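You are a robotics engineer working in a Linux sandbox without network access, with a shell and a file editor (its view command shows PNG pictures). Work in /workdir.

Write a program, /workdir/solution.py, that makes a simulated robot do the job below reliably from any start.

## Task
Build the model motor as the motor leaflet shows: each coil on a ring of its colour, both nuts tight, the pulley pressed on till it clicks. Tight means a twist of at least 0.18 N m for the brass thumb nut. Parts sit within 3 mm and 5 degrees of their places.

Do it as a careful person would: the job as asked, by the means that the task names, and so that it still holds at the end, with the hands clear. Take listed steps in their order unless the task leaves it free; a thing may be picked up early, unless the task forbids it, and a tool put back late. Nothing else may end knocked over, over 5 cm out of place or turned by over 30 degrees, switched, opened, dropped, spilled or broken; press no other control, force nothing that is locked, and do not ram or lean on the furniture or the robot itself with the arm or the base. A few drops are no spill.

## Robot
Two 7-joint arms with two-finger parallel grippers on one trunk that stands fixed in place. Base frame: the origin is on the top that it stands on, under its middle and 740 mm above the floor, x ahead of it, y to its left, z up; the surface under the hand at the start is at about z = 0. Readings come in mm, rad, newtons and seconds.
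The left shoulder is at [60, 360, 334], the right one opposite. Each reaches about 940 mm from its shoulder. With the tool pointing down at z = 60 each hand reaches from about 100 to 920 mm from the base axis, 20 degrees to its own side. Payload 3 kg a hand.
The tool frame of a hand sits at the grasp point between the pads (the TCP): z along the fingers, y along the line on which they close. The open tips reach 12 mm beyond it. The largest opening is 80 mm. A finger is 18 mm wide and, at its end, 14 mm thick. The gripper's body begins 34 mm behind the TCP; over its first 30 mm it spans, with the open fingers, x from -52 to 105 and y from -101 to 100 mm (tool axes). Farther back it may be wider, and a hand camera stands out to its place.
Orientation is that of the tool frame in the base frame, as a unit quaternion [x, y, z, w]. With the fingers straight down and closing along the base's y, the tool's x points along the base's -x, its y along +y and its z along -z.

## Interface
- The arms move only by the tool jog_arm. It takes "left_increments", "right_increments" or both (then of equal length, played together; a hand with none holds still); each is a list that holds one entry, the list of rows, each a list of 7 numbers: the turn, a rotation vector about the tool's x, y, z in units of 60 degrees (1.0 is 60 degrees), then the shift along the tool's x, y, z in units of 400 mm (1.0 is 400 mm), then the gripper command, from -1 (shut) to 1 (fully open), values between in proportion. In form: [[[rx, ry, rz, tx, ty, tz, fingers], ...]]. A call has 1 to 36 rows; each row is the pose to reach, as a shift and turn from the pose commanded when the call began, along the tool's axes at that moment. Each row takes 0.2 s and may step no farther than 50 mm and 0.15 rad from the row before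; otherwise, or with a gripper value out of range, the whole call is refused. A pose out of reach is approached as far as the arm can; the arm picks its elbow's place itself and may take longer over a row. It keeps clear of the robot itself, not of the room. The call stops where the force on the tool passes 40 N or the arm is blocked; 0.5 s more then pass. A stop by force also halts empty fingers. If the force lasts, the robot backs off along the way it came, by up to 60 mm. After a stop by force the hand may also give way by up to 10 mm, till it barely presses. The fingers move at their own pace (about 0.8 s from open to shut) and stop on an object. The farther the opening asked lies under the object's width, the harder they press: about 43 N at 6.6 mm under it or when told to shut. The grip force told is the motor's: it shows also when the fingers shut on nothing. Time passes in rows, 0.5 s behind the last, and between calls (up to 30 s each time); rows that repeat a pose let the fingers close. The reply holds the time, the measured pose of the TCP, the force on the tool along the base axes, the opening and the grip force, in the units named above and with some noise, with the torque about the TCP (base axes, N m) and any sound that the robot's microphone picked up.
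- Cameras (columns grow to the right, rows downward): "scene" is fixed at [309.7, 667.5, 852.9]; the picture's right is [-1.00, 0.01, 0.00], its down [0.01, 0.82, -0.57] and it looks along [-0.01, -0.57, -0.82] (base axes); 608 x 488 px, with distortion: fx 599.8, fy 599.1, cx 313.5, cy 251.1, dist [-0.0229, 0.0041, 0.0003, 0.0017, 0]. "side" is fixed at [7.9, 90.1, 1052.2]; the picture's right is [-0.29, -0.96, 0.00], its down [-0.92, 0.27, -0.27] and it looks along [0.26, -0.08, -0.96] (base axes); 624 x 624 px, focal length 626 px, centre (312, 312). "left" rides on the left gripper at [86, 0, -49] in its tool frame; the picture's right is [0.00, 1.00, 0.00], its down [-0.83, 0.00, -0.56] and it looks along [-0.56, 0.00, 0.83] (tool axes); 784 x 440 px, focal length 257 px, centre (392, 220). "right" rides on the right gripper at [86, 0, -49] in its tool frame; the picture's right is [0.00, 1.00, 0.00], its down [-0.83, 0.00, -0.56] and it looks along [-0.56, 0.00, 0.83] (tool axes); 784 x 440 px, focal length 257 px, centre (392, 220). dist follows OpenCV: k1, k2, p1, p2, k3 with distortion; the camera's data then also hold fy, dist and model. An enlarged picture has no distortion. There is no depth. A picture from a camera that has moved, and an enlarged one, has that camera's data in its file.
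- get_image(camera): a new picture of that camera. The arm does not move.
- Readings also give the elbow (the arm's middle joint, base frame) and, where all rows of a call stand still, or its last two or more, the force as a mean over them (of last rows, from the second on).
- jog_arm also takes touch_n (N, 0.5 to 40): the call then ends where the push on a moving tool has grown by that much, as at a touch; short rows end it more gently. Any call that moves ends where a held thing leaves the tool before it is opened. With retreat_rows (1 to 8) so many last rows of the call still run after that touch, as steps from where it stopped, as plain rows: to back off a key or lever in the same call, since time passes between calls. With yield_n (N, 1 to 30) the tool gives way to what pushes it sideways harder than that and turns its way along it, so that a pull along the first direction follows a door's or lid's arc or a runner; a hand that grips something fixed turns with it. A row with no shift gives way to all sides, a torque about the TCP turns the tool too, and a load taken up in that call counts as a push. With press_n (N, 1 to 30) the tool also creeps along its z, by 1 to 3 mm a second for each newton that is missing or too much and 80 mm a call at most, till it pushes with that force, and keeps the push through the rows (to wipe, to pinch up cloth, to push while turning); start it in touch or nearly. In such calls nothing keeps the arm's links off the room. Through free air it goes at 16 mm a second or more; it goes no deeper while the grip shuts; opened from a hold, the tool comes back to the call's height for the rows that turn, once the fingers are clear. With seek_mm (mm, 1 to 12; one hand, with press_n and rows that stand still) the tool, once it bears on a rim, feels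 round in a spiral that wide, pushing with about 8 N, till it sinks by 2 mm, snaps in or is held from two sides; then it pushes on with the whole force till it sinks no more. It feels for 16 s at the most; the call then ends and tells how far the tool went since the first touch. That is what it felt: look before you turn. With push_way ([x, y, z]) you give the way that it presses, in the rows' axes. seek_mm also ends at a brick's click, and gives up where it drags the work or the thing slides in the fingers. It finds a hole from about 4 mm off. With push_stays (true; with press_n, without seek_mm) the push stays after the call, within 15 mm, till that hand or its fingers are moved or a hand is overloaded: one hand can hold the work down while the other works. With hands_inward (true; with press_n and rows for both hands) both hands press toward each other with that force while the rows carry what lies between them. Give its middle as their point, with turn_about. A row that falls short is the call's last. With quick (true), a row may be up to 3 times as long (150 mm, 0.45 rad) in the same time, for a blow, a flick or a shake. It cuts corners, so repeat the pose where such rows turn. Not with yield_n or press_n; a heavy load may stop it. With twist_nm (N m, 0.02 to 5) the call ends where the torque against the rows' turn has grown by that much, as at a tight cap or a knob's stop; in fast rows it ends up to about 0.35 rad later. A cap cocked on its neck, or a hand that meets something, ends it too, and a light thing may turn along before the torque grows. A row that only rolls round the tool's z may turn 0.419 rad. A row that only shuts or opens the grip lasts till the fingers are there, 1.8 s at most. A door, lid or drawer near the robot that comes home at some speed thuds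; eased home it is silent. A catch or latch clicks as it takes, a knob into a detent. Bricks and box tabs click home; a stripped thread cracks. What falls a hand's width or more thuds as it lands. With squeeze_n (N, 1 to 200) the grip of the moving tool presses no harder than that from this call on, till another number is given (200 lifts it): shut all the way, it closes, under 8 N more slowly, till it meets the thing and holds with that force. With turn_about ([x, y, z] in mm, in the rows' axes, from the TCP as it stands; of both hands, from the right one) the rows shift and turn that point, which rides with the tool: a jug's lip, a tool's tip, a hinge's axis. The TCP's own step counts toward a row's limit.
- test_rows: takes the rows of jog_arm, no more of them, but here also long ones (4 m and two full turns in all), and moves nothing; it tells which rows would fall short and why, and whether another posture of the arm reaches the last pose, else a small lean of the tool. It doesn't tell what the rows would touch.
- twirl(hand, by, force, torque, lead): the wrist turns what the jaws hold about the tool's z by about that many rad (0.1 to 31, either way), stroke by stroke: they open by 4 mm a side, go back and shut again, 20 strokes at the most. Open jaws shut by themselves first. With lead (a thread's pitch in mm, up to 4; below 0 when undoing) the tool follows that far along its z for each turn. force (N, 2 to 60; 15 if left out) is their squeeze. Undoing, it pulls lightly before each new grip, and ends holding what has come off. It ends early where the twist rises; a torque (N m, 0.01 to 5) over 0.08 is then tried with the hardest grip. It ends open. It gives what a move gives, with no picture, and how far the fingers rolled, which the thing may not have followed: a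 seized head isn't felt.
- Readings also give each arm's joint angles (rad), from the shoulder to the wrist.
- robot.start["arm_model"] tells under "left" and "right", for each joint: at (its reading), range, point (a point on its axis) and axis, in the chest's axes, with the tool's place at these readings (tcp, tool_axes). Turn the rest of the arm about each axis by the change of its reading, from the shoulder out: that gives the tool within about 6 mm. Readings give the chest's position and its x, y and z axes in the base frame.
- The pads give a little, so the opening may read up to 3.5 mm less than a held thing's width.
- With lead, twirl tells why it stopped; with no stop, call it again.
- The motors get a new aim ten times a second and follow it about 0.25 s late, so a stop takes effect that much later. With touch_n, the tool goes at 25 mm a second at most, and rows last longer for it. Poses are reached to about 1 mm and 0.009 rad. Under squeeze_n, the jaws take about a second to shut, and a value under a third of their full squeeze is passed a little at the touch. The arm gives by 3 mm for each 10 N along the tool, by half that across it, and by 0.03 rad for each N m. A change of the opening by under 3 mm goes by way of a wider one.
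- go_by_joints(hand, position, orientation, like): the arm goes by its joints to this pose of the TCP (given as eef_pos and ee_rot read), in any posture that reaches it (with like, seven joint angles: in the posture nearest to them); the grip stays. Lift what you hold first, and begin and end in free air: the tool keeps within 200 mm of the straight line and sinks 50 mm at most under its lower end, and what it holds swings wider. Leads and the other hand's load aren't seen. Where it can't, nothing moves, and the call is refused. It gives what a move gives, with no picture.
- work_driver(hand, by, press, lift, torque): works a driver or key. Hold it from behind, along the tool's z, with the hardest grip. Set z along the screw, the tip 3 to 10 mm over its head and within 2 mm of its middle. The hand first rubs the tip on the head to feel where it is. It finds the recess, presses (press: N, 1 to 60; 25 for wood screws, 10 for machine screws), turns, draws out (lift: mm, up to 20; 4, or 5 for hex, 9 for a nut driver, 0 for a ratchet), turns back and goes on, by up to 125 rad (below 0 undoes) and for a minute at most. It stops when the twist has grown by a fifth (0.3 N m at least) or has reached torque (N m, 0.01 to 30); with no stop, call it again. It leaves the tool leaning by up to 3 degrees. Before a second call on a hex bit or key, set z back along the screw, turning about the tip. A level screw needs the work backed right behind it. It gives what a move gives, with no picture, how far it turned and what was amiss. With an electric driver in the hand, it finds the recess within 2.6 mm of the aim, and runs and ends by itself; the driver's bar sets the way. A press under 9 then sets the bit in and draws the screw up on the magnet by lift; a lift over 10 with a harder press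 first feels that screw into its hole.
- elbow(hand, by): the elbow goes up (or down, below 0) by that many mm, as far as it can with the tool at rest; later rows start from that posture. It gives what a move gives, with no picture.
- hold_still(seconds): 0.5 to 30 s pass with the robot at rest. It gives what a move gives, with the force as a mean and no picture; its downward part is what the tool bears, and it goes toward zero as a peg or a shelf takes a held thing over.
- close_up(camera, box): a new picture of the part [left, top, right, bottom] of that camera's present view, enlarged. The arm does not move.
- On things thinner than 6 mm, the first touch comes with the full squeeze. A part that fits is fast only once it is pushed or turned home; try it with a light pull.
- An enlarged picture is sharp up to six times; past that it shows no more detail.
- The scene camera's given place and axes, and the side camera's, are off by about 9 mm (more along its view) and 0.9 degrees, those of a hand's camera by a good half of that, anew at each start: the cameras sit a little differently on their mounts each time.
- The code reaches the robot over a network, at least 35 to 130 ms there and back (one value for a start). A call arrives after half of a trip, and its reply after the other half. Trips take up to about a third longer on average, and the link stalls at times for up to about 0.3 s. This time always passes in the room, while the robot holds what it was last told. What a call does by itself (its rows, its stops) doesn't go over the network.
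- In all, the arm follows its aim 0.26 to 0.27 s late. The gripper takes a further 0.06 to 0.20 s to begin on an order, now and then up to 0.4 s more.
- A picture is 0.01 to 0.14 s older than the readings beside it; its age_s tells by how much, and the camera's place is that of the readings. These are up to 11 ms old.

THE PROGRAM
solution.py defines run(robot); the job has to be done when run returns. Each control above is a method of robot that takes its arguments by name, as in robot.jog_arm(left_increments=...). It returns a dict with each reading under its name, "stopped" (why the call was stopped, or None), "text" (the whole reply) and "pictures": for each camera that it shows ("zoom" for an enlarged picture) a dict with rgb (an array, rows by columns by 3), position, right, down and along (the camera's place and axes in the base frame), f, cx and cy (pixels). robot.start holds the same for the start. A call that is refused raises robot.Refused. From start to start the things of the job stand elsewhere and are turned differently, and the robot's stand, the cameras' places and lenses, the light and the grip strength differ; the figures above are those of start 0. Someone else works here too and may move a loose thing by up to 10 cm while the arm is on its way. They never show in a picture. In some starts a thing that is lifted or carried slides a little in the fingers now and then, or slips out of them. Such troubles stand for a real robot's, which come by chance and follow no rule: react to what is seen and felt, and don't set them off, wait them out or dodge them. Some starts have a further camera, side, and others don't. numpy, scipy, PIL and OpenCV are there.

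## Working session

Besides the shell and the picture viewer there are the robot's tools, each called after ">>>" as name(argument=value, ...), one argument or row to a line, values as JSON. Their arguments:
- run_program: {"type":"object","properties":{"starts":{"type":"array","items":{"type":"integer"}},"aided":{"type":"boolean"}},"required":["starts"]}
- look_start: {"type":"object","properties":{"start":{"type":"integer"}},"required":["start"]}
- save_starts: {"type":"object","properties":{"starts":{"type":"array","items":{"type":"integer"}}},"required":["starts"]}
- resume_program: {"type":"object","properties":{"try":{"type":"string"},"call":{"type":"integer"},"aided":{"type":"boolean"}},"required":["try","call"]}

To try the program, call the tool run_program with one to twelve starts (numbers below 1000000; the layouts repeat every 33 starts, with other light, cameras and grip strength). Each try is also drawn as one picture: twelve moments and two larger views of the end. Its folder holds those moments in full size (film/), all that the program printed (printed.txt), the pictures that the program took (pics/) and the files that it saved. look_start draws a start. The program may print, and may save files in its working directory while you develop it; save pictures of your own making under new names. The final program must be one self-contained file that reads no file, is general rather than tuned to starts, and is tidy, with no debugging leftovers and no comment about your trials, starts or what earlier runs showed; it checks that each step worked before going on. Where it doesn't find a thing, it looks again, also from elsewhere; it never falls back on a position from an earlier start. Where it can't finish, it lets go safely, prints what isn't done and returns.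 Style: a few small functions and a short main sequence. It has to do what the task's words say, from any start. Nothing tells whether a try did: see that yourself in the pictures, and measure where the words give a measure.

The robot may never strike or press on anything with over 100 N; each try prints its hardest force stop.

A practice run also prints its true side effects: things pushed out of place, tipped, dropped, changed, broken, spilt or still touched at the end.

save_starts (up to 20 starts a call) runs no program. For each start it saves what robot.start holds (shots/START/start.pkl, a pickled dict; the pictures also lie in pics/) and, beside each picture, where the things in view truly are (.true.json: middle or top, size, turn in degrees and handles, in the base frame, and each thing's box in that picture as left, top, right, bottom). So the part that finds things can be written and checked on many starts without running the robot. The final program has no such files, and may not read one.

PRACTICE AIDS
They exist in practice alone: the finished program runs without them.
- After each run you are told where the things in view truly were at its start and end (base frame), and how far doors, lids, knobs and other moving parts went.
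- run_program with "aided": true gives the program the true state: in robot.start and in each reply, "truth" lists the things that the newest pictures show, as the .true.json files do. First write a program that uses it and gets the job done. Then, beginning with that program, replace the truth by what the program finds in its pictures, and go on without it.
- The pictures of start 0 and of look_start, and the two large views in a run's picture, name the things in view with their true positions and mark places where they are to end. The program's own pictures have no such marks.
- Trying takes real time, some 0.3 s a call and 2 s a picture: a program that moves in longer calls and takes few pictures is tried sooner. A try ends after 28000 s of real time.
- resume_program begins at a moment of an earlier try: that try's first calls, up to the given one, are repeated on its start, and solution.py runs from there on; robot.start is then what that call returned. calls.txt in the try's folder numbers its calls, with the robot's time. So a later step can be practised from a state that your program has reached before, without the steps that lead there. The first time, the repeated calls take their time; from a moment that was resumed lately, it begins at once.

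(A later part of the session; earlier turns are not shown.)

```bash
cd /workdir && cat src/i_handle.py
```

```text
# ---------------------------------------------------------------- taking and putting down

TILTS = (0, 15, -15, 30, -30, 48)  # at which a hand can work just over the table
SPARE = 10.0  # the fingers open so much wider than a part
HOVER = 22.0  # a held part is looked at this far over the place where it enters


@dataclass(eq=False)
class Step:
    """A part of the leaflet: its seat on the base plate, and the height of its foot as it begins to enter."""
    kind: Kind
    seat: np.ndarray
    entry: float

    def done(self, motor):
        """The part as it is to sit."""
        return Thing(self.kind, motor.at(self.seat), motor.rot)


def grasps(hand, thing, bold=False):
    """The poses in which a hand could grip a thing; with bold ones the closing fingers shift or turn it a little."""
    kind, skin, plans = thing.kind, thing.skin, []
    level = abs(thing.axis[2]) > 0.96
    lying = kind.small and not level
    length = thing.rot[:, 1] if kind is BRIDGE else thing.axis
    step = (10 if bold else 15) if level and kind is not BRIDGE else 90 if lying and bold else 180
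    yaws = np.degrees(np.arctan2(length[1], length[0])) * (step >= 90) + np.arange(0, 360, step)
    offsets = (0, 25, -25, 45, -45) if kind is BRIDGE else (0,)
    ends = [thing, thing.reversed()] if kind.reversible and not level else [thing]
    shifts = (0, 7, -7, 14, -14, 20, -20) if bold and kind.small else (0,)
    skews = (0, 15, -15, 30, -30) if bold and lying else (0,)
    tips = [corners[:6] for corners in hand_boxes(kind.width)]
    floor = skin[:, 2].min() + (kind.ledge if thing.axis[2] > 0.96 else 1.5)
    for yaw, tilt, offset, end in product(yaws, TILTS + (58,) * bold, offsets, ends):
        square = pointing(yaw, tilt)
        waist = end.at([0, offset, 7 if kind is ROTOR and thing.axis[2] < 0 else kind.waist])
        waist = thing.middle if abs(square[:, 1] @ thing.axis) > 0.7 else waist
        away = max(0, floor - lowest(waist - square @ PAD, square, tips)) * UP - square @ PAD
        held = end.within(waist + away, square)
        for shift, skew in product(shifts, skews):
            rot = turn("z", skew) @ square
            pos = waist + turn("z", skew) @ away + shift * rot[:, 1]
            width = kind.width if kind is ROTOR else round(2 * abs((skin - pos) @ rot[:, 1]).max())
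            cost = 0.2 * (abs(tilt) * level + abs(offset)) + abs(shift) + 0.5 * abs(skew) + 2 * (hand.pos[2] > 350)
            plans.append(Plan(hand, pos, rot, pos + (50 if bold else 90) * UP, cost,
                              opening=width + (6 if bold else SPARE), thing=thing, held=held))
    return [plan for plan in plans if plan.opening <= 80 and (kind.small or plan.room(skin) > 1)]


def placing(hand, held, goal, rise):
    """The pose of a hand that brings what it holds to a goal."""
    rot = goal.rot @ held.rot.T
    pos = goal.pos - rot @ held.pos
    return Plan(hand, pos, rot, pos + rise * UP, opening=held.span + 5, thing=goal, held=held)


def placings(bench, hand, held, step):
    """The ways in which a hand could bring what it holds to its seat, the cheapest first."""
    if step.kind is NUT and angle(held.axis, -UP) > 4:
        return []
    goal, cloud = step.done(bench.motor), bench.cloud()
    plans = [placing(hand, held, replace(goal, rot=goal.rot @ turn("z", yaw)), step.entry - step.seat[2] + HOVER)
             for yaw in range(0, 360, 180 if step.kind is BRIDGE else 15)]
    return reachable(with_room(plans, cloud), cloud, 0.15 * (step.kind is NUT))


def leans(held):
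    """How far from upright a held thing would be at each tilt of the hand."""
    return np.array([angle(pointing(0, tilt) @ held.axis, UP) for tilt in TILTS])


def possible_grasps(bench, thing, cloud, bold):
    plans = [plan for hand in bench.hands for plan in grasps(hand, thing, bold)]
    return reachable(with_room(plans, cloud), cloud, bold=bold)


def grasp_plans(bench, step, bold):
    """The ways to take a part for a step; the best are those from which it can go straight to its seat."""
    plans, onward = [], {}
    for thing in bench.parts(step.kind):
        plans += possible_grasps(bench, thing, bench.cloud(thing), bold)
    for plan in plans:
        key = plan.hand, *np.round(np.r_[plan.held.axis * 20, plan.held.pos / 4])
        if key not in onward:
            ways = placings(bench, plan.hand, plan.held, step)
            onward[key] = ways[0].cost if ways else 200 + 3 * leans(plan.held).min()
        plan.cost += onward[key]
    return sorted(plans, key=lambda plan: plan.cost)


def pushes(bench, thing):
    """The ways in which shut fingers could push a thing to where it can be gripped."""
    cloud, skin, bridge = bench.cloud(thing), thing.skin, thing.kind is BRIDGE
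    foot, bearing = skin[:, 2].min(), np.degrees(np.arctan2(thing.rot[1, 1], thing.rot[0, 1]))
    hindrances, tips = KDTree(cloud[cloud[:, 2] > foot + 3]), [corners[:6] for corners in hand_boxes(0.0)]
    for yaw in bearing + np.arange(0, 360, 90 if bridge else 30):
        way = turn("z", yaw)[:, 0]
        for length in (25, 50, 80, 120, 170)[:None if bridge else 3]:
            if hindrances.query(skin[::3] + np.linspace(10, length, 12)[:, None, None] * way)[0].min() < 4:
                break
            after = possible_grasps(bench, thing.moved(length * way), cloud, False)
            behind_it = thing.middle * [1, 1, 0] + (((skin - thing.middle) @ way).min() - 22) * way
            for hand, quarter, tilt in product(bench.hands, range(0, 360, 45), (0, 30, -30, 48, 58)) if after else ():
                rot, stroke = pointing(yaw + quarter, tilt), (length + 10) * way
                pos = behind_it - rot @ PAD * [1, 1, 0] + (foot + 2.5 - lowest(np.zeros(3), rot, tips)) * UP
                cost = after[0].cost + 30 / len(after) + 0.1 * (length + abs(tilt)) + 5 * (quarter % 90 > 0)
                plan = Plan(hand, pos, rot, pos + 60 * UP, cost, opening=0.0, stroke=stroke)
                if replace(plan, pos=pos + stroke, over=plan.over + stroke).room(cloud) > 2:
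                    yield plan


def nudge(bench, kind):
    """Pushes a part that no hand can grip out into the open."""
    plans = [plan for thing in bench.parts(kind) for plan in pushes(bench, thing)]
    plan = bench.arrive(reachable(with_room(plans, bench.cloud()), bench.cloud()))
    if plan:
        log("   nudge", plan.hand.side, plan.pos, plan.rot[:, 2].round(2).tolist(), plan.stroke)
        plan.hand.ease(plan.pos, plan.rot)
        plan.hand.jog(plan.pos + plan.stroke, step=10, touch_n=10)
        plan.hand.jog(plan.hand.aim[0] - 5 * unit(plan.stroke) + 60 * UP, step=20)


def close_look(bench, hand, thing):
    """A loose thing as the hand's camera shows it from close by."""
    view = look(hand, thing.middle, 2.2 * np.ptp(thing.skin, axis=0).max() + 60)
    screens = [bench.motor, bench.stand] if bench.stand else [bench.motor]
    if thing.kind.small:
        seen = examined(thing.kind, thing.middle * [1, 1, 0] + thing.skin[:, 2].min() * UP, [view], screens)
    else:
        seen = settled(thing, [view], 3.0, screens)
    dump("close", [view], guess=thing, found=[seen], screens=screens)
    log("   close look", thing.kind.name, seen.middle - thing.middle, round(angle(seen.axis, UP)), round(seen.score, 2))
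    if seen.score < 0.85 * SURE:
        raise Trouble("it is no longer where it was")
    return seen


def fetch(bench, step):
    """Takes a part for a step, and tells which hand holds it."""
    for _ in range(3):
        for bold in (False, True):
            if plan := bench.arrive(grasp_plans(bench, step, bold)):
                break
        else:
            nudge(bench, step.kind)
            raise Trouble("no hand gets at it" if bench.parts(step.kind) else "it is not to be seen")
        log("   plan", plan.hand.side, "bold" * bold, "tilt", round(np.degrees(np.arcsin(plan.rot[2, 0]))), "cost", round(plan.cost), "open", plan.opening, plan.thing.middle)
        hand = plan.hand
        hand.ease(plan.pos + 40 * UP, plan.rot)
        seen = close_look(bench, hand, plan.thing)
        bench.loose[bench.loose.index(plan.thing)] = seen
        aim = min(grasps(hand, seen, bold), key=plan.apart)
        if plan.apart(aim) < 12:
            break
        hand.jog(plan.over)
    else:
        raise Trouble("it does not look the same twice")
    hand.go(aim.pos + 25 * UP, aim.rot)
    hand.ease(aim.pos, aim.rot)
    hand.fingers(0)
    if not -4.5 < hand.width - aim.held.span < 1.5:
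        raise Trouble("the fingers did not close on it")
    held = aim.held.moved(hand.rot.T @ (aim.pos - hand.pos) * [1, 0, 1])
    hand.ease(aim.pos + 15 * UP, aim.rot)
    bench.loose.remove(seen)
    hand.held = held
    hand.jog(aim.over, step=20)
    return hand


def free_spots(bench):
    """Places on the table near the motor with room about them, the roomiest first."""
    spots = grid(np.array([350.0, 0.7 * bench.motor.pos[1], 0.0]), (150, 330), 30)
    room = np.minimum(KDTree(bench.cloud()[:, :2]).query(spots[:, :2])[0], 100)
    cramp = sum(np.maximum(400 - gap(spots, hand.chain.shoulder), 0) for hand in bench.hands)
    merits = room - 0.5 * cramp - 0.05 * gap(spots, bench.motor.pos)
    marks = [Thing(BUSH, spot, score=merit) for spot, merit in zip(spots[room > 40], merits[room > 40])]
    return [mark.pos for mark in apart(marks, 70)[:5]]


def set_down(bench, hand):
    """Puts a held part on the table, as nearly upright as the hand can."""
    held, plans, cloud = hand.held, [], bench.cloud()
    tips = [corners[:6] for corners in hand_boxes(hand.width)]
    for (rank, spot), (tilt, lean) in product(enumerate(free_spots(bench)), zip(TILTS, leans(held))):
        for yaw in range(0, 360, 30) if lean < leans(held).min() + 20 else ():
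            rot = pointing(yaw, tilt)
            pos = spot - rot @ held.middle * [1, 1, 0]
            pos[2] = max(0.5 - (held.skin @ rot[2]).min(), 1.5 - lowest(np.zeros(3), rot, tips))
            plans.append(Plan(hand, pos, rot, pos + 80 * UP, 3 * rank + 2 * lean + 0.1 * abs(tilt),
                              opening=held.span + SPARE))
    plan = bench.arrive(reachable(with_room(plans, cloud, 8), cloud))
    if not plan:
        raise Trouble("there is nowhere to put it down")
    hand.jog(plan.pos, plan.rot, step=10, touch_n=4)
    left = held.moved(hand.pos, hand.rot)
    hand.release()
    hand.jog(plan.pos + 40 * UP)
    poses = [pose.moved(left.middle * [1, 1, 0]) for pose in resting(left.kind, left.kind.tilts)]
    bench.loose.append(min(poses, key=lambda pose: cdist(pose.skin[::3], left.skin).min(1).mean()))
    bench.loose[-1] = close_look(bench, hand, bench.loose[-1])
    hand.jog(plan.over)


# ---------------------------------------------------------------- putting parts on the motor

def in_hand(hand):
    """The held part in the tool frame, as the hand's camera shows it; between the pads it can slide down and swing."""
    held, pad, across = hand.held.moved(hand.pos, hand.rot), hand.pos + hand.rot @ PAD, hand.rot[:, 1]
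    view, found = look(hand, held.middle, 2 * np.ptp(held.skin, axis=0).max() + 50), []
    axes = np.c_[np.cross(across, UP), across, UP]
    for swings, rises in (([0], [0]), ([0], range(-25, 7)), (np.linspace(-0.7, 0.7, 14), range(-24, 7, 2))):
        shifts = np.array(list(product((-1.5, 0, 1.5), (-1, 0, 1), rises))) @ axes.T
        guess = best(placed(held.moved(-pad).moved(pad, spin(a * across)), view, shifts) for a in swings)
        found.append(fit(guess, [view], [0.5, 0.5, 1, 0.01, 0.03, 0.01], scales(held, [view], 1.0), axes))
    seen = max(found, key=lambda thing: thing.score - 0.08 * found.index(thing))
    new = seen.within(hand.pos, hand.rot)
    dump("hand", [view], guess=held, found=[seen])
    log("   in hand", new.pos - hand.held.pos, np.degrees(Rotation.from_matrix(new.rot @ hand.held.rot.T).as_rotvec()), [round(float(f.score), 2) for f in found], "at", new.pos)
    if seen.score < 0.6 * SURE:
        raise Trouble("the camera does not show it between the fingers")
    return seen.within(hand.pos, hand.rot)


def line_up(bench, hand, step):
    """Brings the held part over its seat, by sight; gives the pose that seats it, or None if there is no way."""
    for _ in range(4):
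        plan = bench.arrive(placings(bench, hand, hand.held, step))
        if not plan:
            return None
        goal, before = plan.thing.within(bench.motor.pos, bench.motor.rot), bench.motor
        hand.held = in_hand(hand)
        bench.motor = refound(bench.motor, [look(hand)], [hand.held.moved(hand.pos, hand.rot)])
        if bench.motor.score < 0.8 * SURE:
            raise Trouble("the base plate is not where it was")
        log("   motor", bench.motor.pos, bench.motor.pos - before.pos, round(np.degrees(np.arctan2(bench.motor.rot[1, 0], bench.motor.rot[0, 0])), 2), round(bench.motor.score, 2))
        aim = placing(hand, hand.held, goal.moved(bench.motor.pos, bench.motor.rot), plan.over[2] - plan.pos[2])
        if plan.apart(aim) < 8:
            return aim
    raise Trouble("it does not stay over its seat")


def lower(hand, aim, enough):
    """Lowers a part, feeling for the way in if it catches; True if it gets to within enough of its seat."""
    hand.jog(aim.pos - 6 * UP, aim.rot, step=5, touch_n=5)
    log("   depth", hand.pos - aim.pos)
    for _ in range(2):
        if hand.pos[2] > aim.pos[2] + enough:
            hand.jog(rest=3, press_n=12, seek_mm=3, push_way=(-hand.rot[2]).tolist())
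            log("   SEEK depth", hand.pos - aim.pos)
    return hand.pos[2] < aim.pos[2] + enough


def slide_on(hand, aim):
    """True if a part got to its seat; a spacer slides the rest of the way by itself."""
    return lower(hand, aim, 45 if hand.held.kind is SPACER else 2)


def screw_on(hand, aim):
    """Runs a nut down its stud and tightens it; True once it is tight on its seat."""
    if not lower(hand, aim, 8.3):
        return False
    hand.held = None
    for _ in range(6):
        reply = hand.read(hand.robot.twirl(hand=hand.side, by=31, force=15, torque=0.3, lead=1.0))
        hand.opening = hand.width
        log("   depth", hand.pos - aim.pos)
        if hand.width < NUT.width:
            break
        if "rose to the torque" in reply["text"] and hand.pos[2] < aim.pos[2] + 3:
            return True
    raise Trouble("it does not get tight on its seat")


def press_on(hand, aim):
    """Presses the pulley on, harder and harder; True once it clicks."""
    replies = [hand.jog(aim.pos - 3 * UP, aim.rot, step=5, touch_n=6)]
    for options in ({"press_n": 12, "seek_mm": 3}, {"press_n": 20}, {"press_n": 28}):
        log("   depth", hand.pos - aim.pos)
        if not any("snap" in reply["text"] for reply in replies):
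            replies.append(hand.jog(rest=4, push_way=(-hand.rot[2]).tolist(), **options))
    return any("snap" in reply["text"] for reply in replies)


FASTENERS = {NUT: screw_on, PULLEY: press_on}  # whether these parts are home is felt or heard, not seen


def put_on(bench, hand, step):
    """Puts the held part on the motor and lets go; False if the part is still in the hand."""
    for _ in range(3):
        aim = line_up(bench, hand, step)
        if not aim:
            break
        hand.go(aim.over - (HOVER - 4) * UP, aim.rot)
        if FASTENERS.get(step.kind, slide_on)(hand, aim):
            hand.release(5)
            hand.jog(hand.aim[0] + 45 * UP, step=25)
            return True
        hand.jog(hand.aim[0] + (aim.over - hand.pos)[2] * UP, step=15)
    return False


def sits(bench, views, step):
    """Whether some views show the part of a step on its seat; one that is stuck above it is noted as loose."""
    bench.motor = refound(bench.motor, views, [step.done(bench.motor)])
    goal, heights = step.done(bench.motor), np.arange(step.entry - step.seat[2] + 2)[:, None] * UP
    seen = best(fit(guess, views, [0.7, 0.7, 3, 0.05, 0.05, 0.005], scales(goal, views, 1.5), screens=[bench.motor])
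                for guess in (goal, placed(goal, views[0], heights, [bench.motor])))
    dump("sits", views, guess=goal, found=[seen], screens=[bench.motor])
    log("   sits", seen.pos - goal.pos, round(angle(seen.axis, UP), 1), round(seen.score, 2))
    if seen.score < 0.8 * SURE:
        return False
    bench.loose = [thing for thing in bench.loose if gap(thing.middle, seen.middle) > 10 or thing.kind is not step.kind]
    if step.kind in FASTENERS or np.linalg.norm(seen.middle - goal.middle) > 3 or angle(seen.axis, UP) > 5:
        bench.loose.append(seen)
        return False
    return True
```

```bash
cd /workdir && cat dv.py exp/n3.py exp/s4.py exp/p1.py tr.sh lg.sh py.sh; ls runs exp
```

```text
"""offline access to the sources"""
import glob,pickle,json,sys,time
import numpy as np
np.set_printoptions(suppress=True,precision=2,linewidth=200)
for _f in sorted(glob.glob('/workdir/src/[a-z]_*.py')):
    exec(compile(open(_f).read(),_f,'exec'),globals())
def log(*a): print(*a)
def dump(*a,**k): pass
class Fake:
    def __init__(s,i): s.start=pickle.load(open(f'/workdir/shots/{i}/start.pkl','rb'))
def fake_hands(i=0):
    r=Fake(i);return [Hand(r,s) for s in('left','right')]
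import cv2,os
from mont import mont
class H0:
    def __init__(s,mount=None): s.mount=np.zeros(6) if mount is None else np.array(mount,float);s.width=80.;s.white=np.ones(3)
_CAM=np.array([[0,1,0],[-0.8290,0,-0.5592],[-0.5592,0,0.8290]]).T
def pic(f):
    j=json.load(open(f[:-4]+'.json'));j['rgb']=cv2.imread(f)[:,:,::-1].copy();return j
def view(f,hand=None,width=80.,n=None):
    if n is not None: f=glob.glob(f'/workdir/runs/{f}/pics/{n:03d}_*.png')[0]
    j=pic(f);h=hand or H0();A=Rotation.from_matrix(np.transpose([j[k] for k in('right','down','along')])).as_matrix()
    h.rot=A@_CAM.T;h.pos=np.array(j['position'])-h.rot@[86,0,-49];h.width=width
    v=View(j,h);v.name=f;return v
def draw(v,things,scale=1,screens=(),im=None,col=(0,255,0),label=True):
    if im is None: im=cv2.resize(v.rgb[:,:,::-1],None,fx=scale,fy=scale,interpolation=cv2.INTER_CUBIC)
    for t in things:
        p,n,l=outline(t,v,screens)
        for uv in (v.project(p)+.5)*scale-.5: cv2.circle(im,tuple(np.round(uv*8).astype(int).tolist()),6,col,-1,cv2.LINE_AA,3)
        if label and len(p): cv2.putText(im,f'{t.kind.name} {t.score:.2f}',tuple((v.project(p).max(0)*scale).astype(int).tolist()),0,.4,(0,255,255),1)
    return im
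def crop(v,t,half,out=240,screens=(),dots=True):
    c=v.project(t.middle);r=half/v.pixel(t.middle);k=out/(2*r)
    M=np.array([[k,0,out/2-k*c[0]],[0,k,out/2-k*c[1]]]);im=cv2.warpAffine(v.rgb[:,:,::-1].copy(),M,(out,out),flags=cv2.INTER_CUBIC)
    if dots:
        for uv in v.project(outline(t,v,screens)[0]): cv2.circle(im,tuple(np.round((M@[*uv,1])*8).astype(int).tolist()),7,(0,255,0),-1,cv2.LINE_AA,3)
    return im
KINDS={'bronze bush':BUSH,'brass thumb nut':NUT,'belt pulley':PULLEY,'spacer tube':SPACER,'magnet rotor':ROTOR,'bearing bridge':BRIDGE,**{k.name:k for k in COILS.values()}}
def true_things(i):
    from truth import things
    out=[]
    for t in things(i%33):
        k=KINDS.get(t['name'])
        if k:
            x=Thing(k,np.array([*t['centre'][:2],t['foot_top_z'][0]],float),turn('z',t['yaw']+90));x.t=t;out.append(x)
    return out
def load_survey(run,L=None,R=None):
    L=L or H0();R=R or H0();wide=[];tiles=[];h=None
    for f in sorted(glob.glob(f'/workdir/runs/{run}/pics/*.png')):
        b=os.path.basename(f)
        if b.startswith('000'):continue
        if 'zoom' not in b: h=L if 'left' in b else R;wide.append(view(f,h))
        else: tiles.append(view(f,h))
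        if len(tiles)==18:break
    for h in(L,R):h.white=white_of([v for v in wide if v.hand is h])
    return wide,tiles
def plan_view(points,k=1.0):
    im=np.zeros((int(1050*k),int(2000*k),3),np.uint8);p=points[np.argsort(points[:,2])]
    ij=((p[:,:2]-CORNER)*k).astype(int);ok=((ij>=0)&(ij<im.shape[:2])).all(1);ij=ij[ok];z=p[ok,2]
    c=cv2.applyColorMap((np.sqrt(np.clip((z+10)/300,0,1))*255).astype(np.uint8)[:,None],cv2.COLORMAP_TURBO)[:,0]
    for dx in(0,1):
        for dy in(0,1): im[np.minimum(ij[:,0]+dx,im.shape[0]-1),np.minimum(ij[:,1]+dy,im.shape[1]-1)]=c
    return im
STARTS=(34,38,40,53,55,54,62,42,36,39,52,64)

PLATES={34:(315,30),38:(315,30),40:(315,-70),53:(315,30),55:(265,-420),54:(315,-270),62:(265,-20),42:(315,-70),36:(315,130),39:(315,30),52:(315,230),64:(315,30)}
def calibrated(s):
    m=pickle.load(open('/workdir/v/mounts.pkl','rb'))[s];L,R=H0(m[0]),H0(m[1]);W,T=load_survey(f'019_start{s}',L,R)
    return L,R,W,T,Thing(PLATE,np.array([*PLATES[s],.3]))
KN={k.name:k for k in (*PARTS,PLATE,STAND)}
def dumps(run):
    files=[f for f in sorted(glob.glob(f'/workdir/runs/{run}/pics/*.png'),key=lambda f:int(os.path.basename(f).split('_')[0])) if not os.path.basename(f).startswith('000')]
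    def th(x):
        if isinstance(x,list): return [th(y) for y in x]
        k=KN[x[0]]
        return Thing(replace(k,shape=Shape(*x[4])) if k is PLATE else k,x[1],x[2],x[3])
    class D:
        def __init__(s,tag,vs,ts): s.tag=tag;s.vs=vs;s.__dict__.update({k:th(t) for k,t in ts.items()});s.k=vs[0]['call']
        @property
        def view(s):
            d=s.vs[0];h=H0(d['mount']);h.white=d['white'];v=view(files[d['call']],h,d['width']);v.tool=d['tool'];assert np.allclose(v.place,d['place']);return v
    return [D(*d) for d in pickle.load(open(f'/workdir/runs/{run}/dumps.pkl','rb'))]
def show(ds,cols=4,scale=.5,out='v/a.png',dots=True):
    ims=[]
    for d in ds:
        v=d.view;ims.append(draw(v,(d.found or [d.guess]) if dots else [],1,getattr(d,'screens',()),label=False))
    mont(ims,cols,'/workdir/'+out,[f"{d.tag} {d.k} {d.guess.kind.name} {d.found[0].score if d.found else 0:.2f}" for d in ds],scale)
def surveyed(run):
    """hands, wide views, large views and the plate of a dev run"""
    H={'left':H0(),'right':H0()}
    for tag,vs,ts in pickle.load(open(f'/workdir/runs/{run}/dumps.pkl','rb')): H[vs[0]['side']].mount=vs[0]['mount']
    W,T=load_survey(run,H['left'],H['right'])
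    return H,W,T,Thing(PLATE,*pickle.load(open(f'/workdir/runs/{run}/bench.pkl','rb'))[1])
def bench_of(run):
    K={k.name:k for k in PARTS};C,m,s,lo=pickle.load(open(f'/workdir/runs/{run}/bench.pkl','rb'));b=Bench(Fake(int(run.split('start')[1])%33))
    b.surroundings=np.vstack([b.surroundings,C[len(b.surroundings):]]);b.motor,b.stand,b.loose=Thing(PLATE,*m),Thing(STAND,*s),[Thing(K[n],p,r) for n,p,r in lo];return b
from dv import *
def upto(run,k):
    b=bench_of(run);steps=leaflet(['yellow','blue','red']*2)
    for step in steps[:k]:
        b.loose.remove(max(b.parts(step.kind),key=lambda t:(t.axis[2]>.9,min(gap(t.pos,h.chain.shoulder) for h in b.hands))));b.add(step.kind,step.seat)
    return b,steps
if __name__=='__main__':
    b,steps=upto('028_start170',11);th=b.parts(BUSH)[0];cloud=b.cloud(th)
    print(th.middle,th.axis,b.stand.pos,b.stand.rot[:,0])
    G=grasps(b.hands[1],th,True);W=with_room(G,cloud);R=reachable(W,cloud)
    print(len(G),len(W),len(R))
    for p in W[:40]: print(p.pos,p.rot[:,2],round(np.degrees(np.arctan2(p.rot[1,2],p.rot[0,2]))),p.opening,round(p.room(cloud),1),p.q)
    im=plan_view(np.vstack([cloud,th.skin]),3)[int(160*3):int(660*3),int(400*3):int(900*3)]
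    cv2.imwrite('v/a.png',cv2.resize(im,None,fx=.6,fy=.6,interpolation=cv2.INTER_AREA)*2)
from dv import *
for i in range(33):
    T=true_things(i);o=[]
    for t in T:
        for sy in (360,-360):
            d=t.pos[:2]-[60,sy];r=np.linalg.norm(d)
            if r<150: o.append(f"{t.kind.name.split()[-1]}{'LR'[sy<0]} {r:.0f}@{np.degrees(np.arctan2(d[1]*np.sign(sy),d[0])):.0f}")
    print(i,'; '.join(o))

import re
def probe(hand, rot, way, a, b, n=33):
    """first point on a->b that falls short"""
    def row(p, r):
        shift = hand.aim[1].T @ (p - hand.aim[0]); tw = Rotation.from_matrix(hand.aim[1].T @ r).as_rotvec()
        return [*(tw / np.radians(60)), *(shift / 400), hand.opening / 40 - 1]
    pts = np.vstack([way, np.linspace(a, b, n)])
    t = hand.robot._r.test_rows(**{f"{hand.side}_increments": [np.array([row(p, rot) for p in pts]).tolist()]})["text"]
    m = re.search(r"\(row (\d+): ([^;]*);", t)
    return (pts[int(m[1]) - 1], m[2][:22], t) if m else (None, "", t)
def run(robot):
    robot = Spy(robot); bench = Bench(robot); L, R = bench.hands
    bench.motor = Thing(PLATE, np.array([265., -420, 0]))
    axis = np.array([60., 360, 0])
    for hand in bench.hands: hand.jog(np.array([min(hand.pos[0], 520), hand.pos[1], 400.0]))
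    def series(hand, bearing, cases):
        out = turn("z", bearing)[:, 0]
        for tilt, flip, opening, zs in cases:
            rot = pointing(bearing + flip, tilt)
            if abs(hand.opening - opening) > 1: hand.fingers(opening)
            res = []
            for z in zs:
                p, why, t = probe(hand, rot, [axis + 400 * out + 200 * UP, axis + 250 * out + z * UP], axis + 144 * out + z * UP, axis + 80 * out + z * UP)
                res.append(f"{z}:{gap(p, axis):.0f}{'' if 'meet' in why else why}" if p is not None else f"{z}:-")
            log("P", hand.side, "bearing", bearing, "tilt", tilt, "flip", flip, "w", opening, "q1", round(L.q[0], 2), *res)
    bench.park(R)
    for bearing in (0, -40, 40):
        series(L, bearing, [(58, 0, 36, (15, 25, 40, 70, 110)), (48, 0, 36, (15, 25, 70)), (68, 0, 36, (35, 70, 110)), (85, 0, 0, (20, 50, 90, 130)), (85, 0, 80, (20, 90))])
    bench.park(L)
    pos = np.array([420., 0, 400]); bench.arrive(reachable([Plan(R, pos, pointing(-60), pos)], bench.surroundings))
    for bearing in (0, -40):
        series(R, bearing, [(58, 0, 36, (15, 25, 70)), (85, 0, 0, (20, 50, 90))])
    bench.arrive(reachable([Plan(R, pos, pointing(150), pos)], bench.surroundings))
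    for bearing in (0, -40):
        series(R, bearing, [(-30, 180, 36, (17, 30, 70)), (-40, 180, 36, (35, 70))])
#!/bin/bash
# tr.sh RUN [before] : lines before each trouble
grep -v "get_image\|close_up" /workdir/runs/$1/log.txt | grep -B${2:-6} "TROUBLE" | sed "s/the commanded pose is now the measured one//" | cut -c1-${3:-250}
#!/bin/bash
# lg.sh RUN PATTERN [before] [after] [width]
grep -v 'test_rows.*every row' runs/$1/log.txt | sed 's/np.float64//g;s/array//g;s/it found no way there; nothing moved//;s/the commanded pose is now the measured one//;s/go_by_joints/go/;s/jog_arm/jog/;s/ T-\?[0-9.]* / /' | grep -m${6:-1} -B${3:-5} -A${4:-3} -- "$2" | cut -c1-${5:-190}
#!/bin/bash
cd /workdir; PYTHONPATH=/workdir:$PYTHONPATH exec python3 "$@"
exp:
a10.py
a11.py
b1.py
ba.py
ba2.py
c1.py
cal0L.npy
cal0R.npy
e1.py
e10.py
e11.py
e2.py
e3.py
e4.py
e5.py
e6.py
e7.py
e8.py
e9.py
f1.py
full.py
lib0.py
lib1.py
m1.py
n1.py
n2.py
n3.py
p1.py
quick.py
r1.py
r2.py
s1.py
s10.py
s11.py
s2.py
s3.py
s4.py
s5.py
s6.py
s7.py
s8.py
s9.py
skip.py
t1.py
t2.py
t3.py
t4.py
v1.py
v10.py
v11.py
v12.py
v13.py
v14.py
v2.py
v3.py
v4.py
v5.py
v6.py
v7.py
v8.py
v9.py

runs:
003_start0
004_start0
005_start0
006_start0
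007_start0
007_start1
007_start11
007_start19
007_start20
007_start21
007_start22
007_start29
007_start4
007_start5
007_start7
007_start9
008_start0
009_start0
010_start0
011_start0
012_start0
013_start0
014_start0
015_start0
016_start0
017_start28
018_start0
019_start34
019_start36
019_start38
019_start39
019_start40
019_start42
019_start52
019_start53
019_start54
019_start55
019_start62
019_start64
020_start0
020_start8
021_start1
021_start20
021_start7
021_start8
022_start100
022_start102
022_start104
022_start107
022_start121
022_start130
023_start0
024_start0
024_start1
024_start8
025_start133
025_start135
025_start137
025_start138
025_start139
025_start140
025_start152
025_start154
025_start161
025_start163
026_start163
027_start163
028_start170
028_start171
028_start184
028_start185
028_start187
028_start196
029_start200
029_start202
029_start208
029_start209
029_start210
029_start211
030_start22
031_start22
```

```bash
cd /workdir && for r in 208 209 202 210 211; do echo "== $r"; grep -A1 "twirl" runs/029_start$r/log.txt | grep -v '^--' | sed 's/{.by.: 31.*lead.: 1.0}//; s/the commanded pose is now the measured one//' | cut -c1-330; done
```

```text
== 208
  #909 t1181.8 twirl r   -> [318.9, 166.4, 109.3] F[0.1, -0.1, -0.2] T-0.04 w40.0 g0.0  ['fingers rolled: 17.453', 'strokes: 7']
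   depth [-0.8  0.   3.1]
  #910 t1243.6 twirl r   -> [318.4, 166.6, 106.5] F[0.4, -0.5, 0.3] T0.05 w38.9 g0.0  ['fingers rolled: 15.533', 'strokes: 6']
   depth [-1.3  0.2  0.3]
  #911 t1304.8 twirl r   -> [318.6, 166.3, 106.1] F[0.1, -1.4, -0.5] T0.0 w38.6 g0.0  ['fingers rolled: 11.083', 'strokes: 6']
   depth [-1.1 -0.1 -0.1]
  #912 t1374.0 twirl r   -> [317.7, 167.3, 106.6] F[0.4, -0.7, -0.1] T-0.01 w39.5 g0.1  ['fingers rolled: 11.676', 'strokes: 7', 'stopped: the twist at the wrist rose to the torque asked for']
   depth [-2.   0.9  0.4]
  #941 t1475.6 twirl l   -> [314.2, -5.3, 111.2] F[-0.2, 0.1, -0.2] T0.0 w39.8 g0.0  ['fingers rolled: 19.548', 'strokes: 7']
   depth [-0.9 -1.1  4.4]
  #942 t1537.1 twirl l   -> [313.5, -4.4, 109.0] F[0.1, 0.3, 0.3] T0.0 w38.7 g0.1  ['fingers rolled: 16.406', 'strokes: 6']
   depth [-1.6 -0.2  2.2]
  #943 t1596.7 twirl l   -> [311.8, -5.3, 109.1] F[0.0, 0.1, -0.1] T0.01 w38.7 g0.1  ['fingers rolled: 9.111', 'strokes: 7']
   depth [-3.3 -1.1  2.3]
  #944 t1672.8 twirl l   -> [310.4, -4.6, 112.4] F[-0.2, 0.4, -0.7] T-0.02 w39.3 g0.1  ['fingers rolled: 15.359', 'strokes: 7', 'stopped: it turns too hard, or the strokes slip, at about 0.26 N m']
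   depth [-4.7 -0.4  5.6]
  #945 t1737.6 twirl l   -> [310.0, -4.9, 114.1] F[0.2, -0.2, 0.3] T0.0 w40.5 g0.1  ['fingers rolled: 16.755', 'strokes: 6']
   depth [-5.1 -0.7  7.3]
  #946 t1800.0 twirl l   -> [309.6, -5.9, 114.3] F[-0.4, -0.5, -0.1] T0.0 w38.9 g0.0  ['fingers rolled: 15.708', 'strokes: 6']
   depth [-5.5 -1.7  7.5]
== 209
  #703 t920.8 twirl r   -> [263.5, 64.0, 109.0] F[0.2, -0.9, 0.0] T-0.01 w39.5 g0.0  ['fingers rolled: 20.071', 'strokes: 7']
   depth [1.7 0.2 3.7]
  #704 t984.0 twirl r   -> [263.6, 63.7, 106.6] F[-0.4, 0.4, -0.3] T-0.01 w39.6 g0.0  ['fingers rolled: 15.708', 'strokes: 6']
   depth [ 1.8 -0.1  1.3]
  #705 t1047.7 twirl r   -> [263.1, 64.7, 105.4] F[-0.3, -0.2, 0.6] T-0.03 w40.4 g0.1  ['fingers rolled: 15.708', 'strokes: 6']
   depth [1.3 0.9 0.1]
  #706 t1097.1 twirl r   -> [262.7, 64.2, 105.0] F[-0.7, 0.5, 0.3] T0.01 w39.5 g0.0  ['fingers rolled: 6.72', 'strokes: 5', 'stopped: the twist at the wrist rose to the torque asked for']
   depth [ 0.9  0.4 -0.3]
  #733 t1196.2 twirl l   -> [264.2, -107.0, 113.1] F[0.4, -0.1, 0.0] T0.02 w39.1 g0.1  ['fingers rolled: 20.071', 'strokes: 7']
   depth [-0.5 -0.7  6.5]
  #734 t1257.8 twirl l   -> [263.7, -107.0, 112.5] F[0.0, -0.3, 0.2] T-0.05 w38.8 g0.1  ['fingers rolled: 15.708', 'strokes: 6']
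   depth [-1.  -0.7  5.9]
  #735 t1320.9 twirl l   -> [263.1, -106.4, 114.9] F[0.2, -0.7, -0.2] T0.01 w38.4 g0.0  ['fingers rolled: 11.816', 'strokes: 6']
   depth [-1.6 -0.1  8.3]
  #736 t1384.0 twirl l   -> [262.8, -107.3, 115.4] F[0.6, 0.5, -0.2] T0.03 w38.3 g0.0  ['fingers rolled: 16.406', 'strokes: 6']
   depth [-1.9 -1.   8.8]
  #737 t1449.3 twirl l   -> [261.4, -107.1, 114.8] F[0.0, 0.7, -1.0] T-0.01 w38.4 g0.1  ['fingers rolled: 9.948', 'strokes: 7']
   depth [-3.3 -0.8  8.2]
  #738 t1526.8 twirl l   -> [261.7, -107.3, 116.1] F[0.7, -0.1, -0.5] T0.0 w39.7 g0.0  ['fingers rolled: 16.057', 'strokes: 8']
   depth [-3.  -1.   9.5]
== 202
  #497 t676.2 twirl r   -> [315.5, 213.8, 109.5] F[-0.4, -0.2, 0.4] T0.01 w39.2 g0.0  ['fingers rolled: 19.897', 'strokes: 7']
   depth [1.9 1.  3.1]
  #498 t739.8 twirl r   -> [315.5, 213.5, 107.4] F[0.2, -0.8, -0.8] T-0.01 w39.2 g0.0  ['fingers rolled: 15.708', 'strokes: 6']
   depth [1.9 0.7 1. ]
  #499 t812.3 twirl r   -> [314.3, 214.0, 108.0] F[0.2, 0.6, -0.7] T0.02 w38.9 g0.1  ['fingers rolled: 14.504', 'strokes: 7', 'stopped: the twist at the wrist rose to the torque asked for']
   depth [0.7 1.2 1.6]
  #545 t933.6 twirl l   -> [314.5, 43.0, 110.0] F[0.3, -0.5, 0.7] T0.04 w39.9 g0.1  ['fingers rolled: 19.024', 'strokes: 7']
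   depth [-0.4  0.1  3.7]
  #546 t996.8 twirl l   -> [314.8, 42.2, 107.9] F[-0.4, -0.1, -0.1] T0.02 w38.9 g0.1  ['fingers rolled: 15.882', 'strokes: 6']
   depth [-0.1 -0.7  1.6]
  #547 t1069.5 twirl l   -> [314.3, 41.8, 107.6] F[1.0, -0.4, -0.6] T-0.04 w38.8 g0.1  ['fingers rolled: 14.05', 'strokes: 7', 'stopped: the twist at the wrist rose to the torque asked for']
   depth [-0.6 -1.1  1.3]
== 210
  #616 t832.1 twirl l   -> [312.5, 16.9, 109.8] F[0.3, -0.6, -0.3] T0.02 w38.8 g0.3  ['fingers rolled: 18.675', 'strokes: 7']
   depth [-2.1  4.9  3.2]
  #617 t896.2 twirl l   -> [312.1, 16.9, 107.7] F[0.2, -0.8, 0.2] T-0.03 w38.8 g0.0  ['fingers rolled: 16.406', 'strokes: 6']
   depth [-2.5  4.9  1.1]
  #618 t946.1 twirl l   -> [312.0, 17.8, 108.2] F[0.1, 0.1, 0.4] T0.02 w38.6 g0.1  ['fingers rolled: 8.116', 'strokes: 5', 'stopped: the twist at the wrist rose to the torque asked for']
   depth [-2.6  5.8  1.6]
  #648 t1046.6 twirl r   -> [314.5, -154.1, 109.3] F[0.3, 0.3, 0.2] T0.01 w40.5 g0.1  ['fingers rolled: 16.581', 'strokes: 6']
   depth [0.3 0.4 1.9]
  #649 t1110.1 twirl r   -> [314.3, -154.5, 106.2] F[0.2, 0.3, 0.3] T-0.02 w40.5 g0.1  ['fingers rolled: 15.533', 'strokes: 6']
   depth [ 0.1  0.  -1.2]
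  #650 t1172.2 twirl r   -> [313.8, -154.7, 105.6] F[0.0, -0.3, -0.4] T0.04 w39.7 g0.0  ['fingers rolled: 10.926', 'strokes: 6', 'stopped: the twist at the wrist rose to the torque asked for']
   depth [-0.4 -0.2 -1.8]
== 211
  #556 t704.7 twirl r   -> [314.1, 17.3, 110.8] F[-1.3, -0.2, 0.0] T-0.01 w40.0 g0.1  ['fingers rolled: 17.104', 'strokes: 6']
   depth [-0.1  0.8  3. ]
  #557 t767.6 twirl r   -> [313.8, 17.1, 106.9] F[-0.3, -0.3, -0.2] T0.01 w39.1 g0.1  ['fingers rolled: 15.533', 'strokes: 6']
   depth [-0.4  0.6 -0.9]
  #558 t817.0 twirl r   -> [313.9, 16.6, 105.3] F[0.3, 0.5, 0.0] T-0.03 w39.6 g0.1  ['fingers rolled: 6.789', 'strokes: 5', 'stopped: the twist at the wrist rose to the torque asked for']
   depth [-0.3  0.1 -2.5]
  #584 t914.7 twirl r   -> [312.1, -155.0, 109.3] F[0.4, -0.3, 0.0] T0.03 w38.9 g0.0  ['fingers rolled: 16.581', 'strokes: 6']
   depth [-1.3 -0.8  2.5]
  #585 t978.6 twirl r   -> [312.9, -154.2, 106.4] F[-0.2, -0.5, 0.3] T0.02 w39.3 g0.1  ['fingers rolled: 15.533', 'strokes: 6']
   depth [-0.5 -0.  -0.4]
  #586 t1027.7 twirl r   -> [312.2, -154.8, 104.7] F[-0.2, -0.4, 1.1] T-0.03 w39.0 g0.0  ['fingers rolled: 7.086', 'strokes: 5', 'stopped: the twist at the wrist rose to the torque asked for']
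   depth [-1.2 -0.6 -2.1]
```

```bash
cd /workdir && grep "^P" runs/031_start22/log.txt | cut -c1-170; ./py.sh exp/s4.py | grep @; cat exp/f1.py exp/n1.py
```

```text
P left bearing 0 tilt 58 flip 0 w 36 q1 0.69 15:108 25:108 40:112 70:112 110:112
P left bearing 0 tilt 48 flip 0 w 36 q1 0.69 15:126 25:126 70:112
P left bearing 0 tilt 68 flip 0 w 36 q1 0.69 35:112 70:112 110:112
P left bearing 0 tilt 85 flip 0 w 0 q1 0.69 20:80 50:110 90:112 130:112
P left bearing 0 tilt 85 flip 0 w 80 q1 0.69 20:- 90:104
P left bearing -40 tilt 58 flip 0 w 36 q1 0.69 15:110 25:110 40:114 70:114 110:114
P left bearing -40 tilt 48 flip 0 w 36 q1 0.69 15:128 25:128 70:114
P left bearing -40 tilt 68 flip 0 w 36 q1 0.69 35:114 70:114 110:114
P left bearing -40 tilt 85 flip 0 w 0 q1 0.69 20:86 50:114 90:114 130:114
P left bearing -40 tilt 85 flip 0 w 80 q1 0.69 20:- 90:104
P left bearing 40 tilt 58 flip 0 w 36 q1 0.69 15:102 25:102 40:108 70:108 110:108
P left bearing 40 tilt 48 flip 0 w 36 q1 0.69 15:120 25:120 70:108
P left bearing 40 tilt 68 flip 0 w 36 q1 0.69 35:108 70:108 110:108
P left bearing 40 tilt 85 flip 0 w 0 q1 0.69 20:- 50:106 90:106 130:106
P left bearing 40 tilt 85 flip 0 w 80 q1 0.69 20:- 90:100
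P right bearing 0 tilt 58 flip 0 w 36 q1 -1.3 15:400the arm is stretched 25:400the arm is stretched 70:400the arm is stretched
P right bearing 0 tilt 85 flip 0 w 0 q1 -1.3 20:400the arm is stretched 50:400the arm is stretched 90:400the arm is stretched
P right bearing -40 tilt 58 flip 0 w 36 q1 -1.3 15:110 25:110 70:114
P right bearing -40 tilt 85 flip 0 w 0 q1 -1.3 20:80 50:114 90:114
P right bearing 0 tilt -30 flip 180 w 36 q1 -1.3 17:400the arm is stretched 30:400the arm is stretched 70:400the arm is stretched
P right bearing 0 tilt -40 flip 180 w 36 q1 -1.3 35:400the arm is stretched 70:400the arm is stretched
P right bearing -40 tilt -30 flip 180 w 36 q1 -1.3 17:124 30:124 70:122
P right bearing -40 tilt -40 flip 180 w 36 q1 -1.3 35:112 70:114
2 nutL 117@-30
5 bushR 139@-2
6 coilL 148@-49
8 coilL 149@-72
10 coilL 113@8; coilL 118@-52
11 bushR 143@16; coilL 130@-108
14 bushR 136@-25
19 pulleyL 119@5; nutL 142@-32; coilL 144@81
22 coilR 139@-108
23 bushR 144@8
24 pulleyL 136@-21; nutL 146@-48
26 bushR 134@-43
28 bushR 132@21
29 coilL 142@-22
30 coilL 147@-55; coilL 137@34
31 bushR 131@-16
# offline feasibility of grasps and placings
import sys;sys.path.insert(0,'/workdir')
from dv import *
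K={k.name:k for k in PARTS}
def bench(s):
    C,st,lo=pickle.load(open(f'v/B{s}.pkl','rb'));b=Bench(Fake(s%33))
    b.motor=Thing(PLATE,np.array([*PLATES[s],.3]));b.stand=Thing(STAND,*st);b.loose=[Thing(K[n],p,r) for n,p,r in lo];b.surroundings=np.vstack([b.surroundings,C]);return b
if __name__=='__main__':
  for s in map(int,sys.argv[1:]):
    b=bench(s);o=[];t=time.time()
    for step in leaflet(['yellow','blue','red']*2):
        pl=grasp_plans(b,step,False);bold=not pl
        if bold: pl=grasp_plans(b,step,True)
        if pl:
            p=pl[0];b.loose.remove(p.thing);tilt=np.degrees(np.arcsin(p.rot[2,0]))
            o.append(f"{step.kind.name[:3]}:{p.hand.side[0]}{tilt:.0f}/{p.cost:.0f}/{len(pl)}"+(f"BOLD{p.opening}" if bold else ""))
        else:
            o.append(f"{step.kind.name[:3]}:NONE");b.loose.remove([x for x in b.loose if x.kind is step.kind][0])
        b.add(step.kind,step.seat)
    print(s,round(time.time()-t),' '.join(o),flush=True)
import sys;sys.path.insert(0,'/workdir');sys.path.insert(0,'/workdir/exp')
from f1 import *
for a in sys.argv[1:]:
    s,k=map(int,a.split(':'));b=bench(s);steps=leaflet(['yellow','blue','red']*2)
    for step in steps[:k]:
        b.loose.remove(max(b.parts(step.kind),key=lambda t:(t.axis[2]>.9,t.pos[0])));b.add(step.kind,step.seat)
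    th=b.parts(steps[k].kind)[0];t=time.time();G=grasp_plans(b,steps[k],True)
    print(s,th.middle,th.axis,'bold',len(G),round(time.time()-t),[(p.hand.side,p.rot[:,2],p.opening,round(p.cost),round(p.room(b.cloud(th)),1)) for p in G[:3]])
    t=time.time();P=list(pushes(b,th));n=len(P);P=reachable(with_room(P,b.cloud()),b.cloud())
    print('   push',n,len(P),round(time.time()-t),[(p.hand.side,p.pos,p.rot[:,2],p.stroke,round(p.cost)) for p in P[:3]],flush=True)
```

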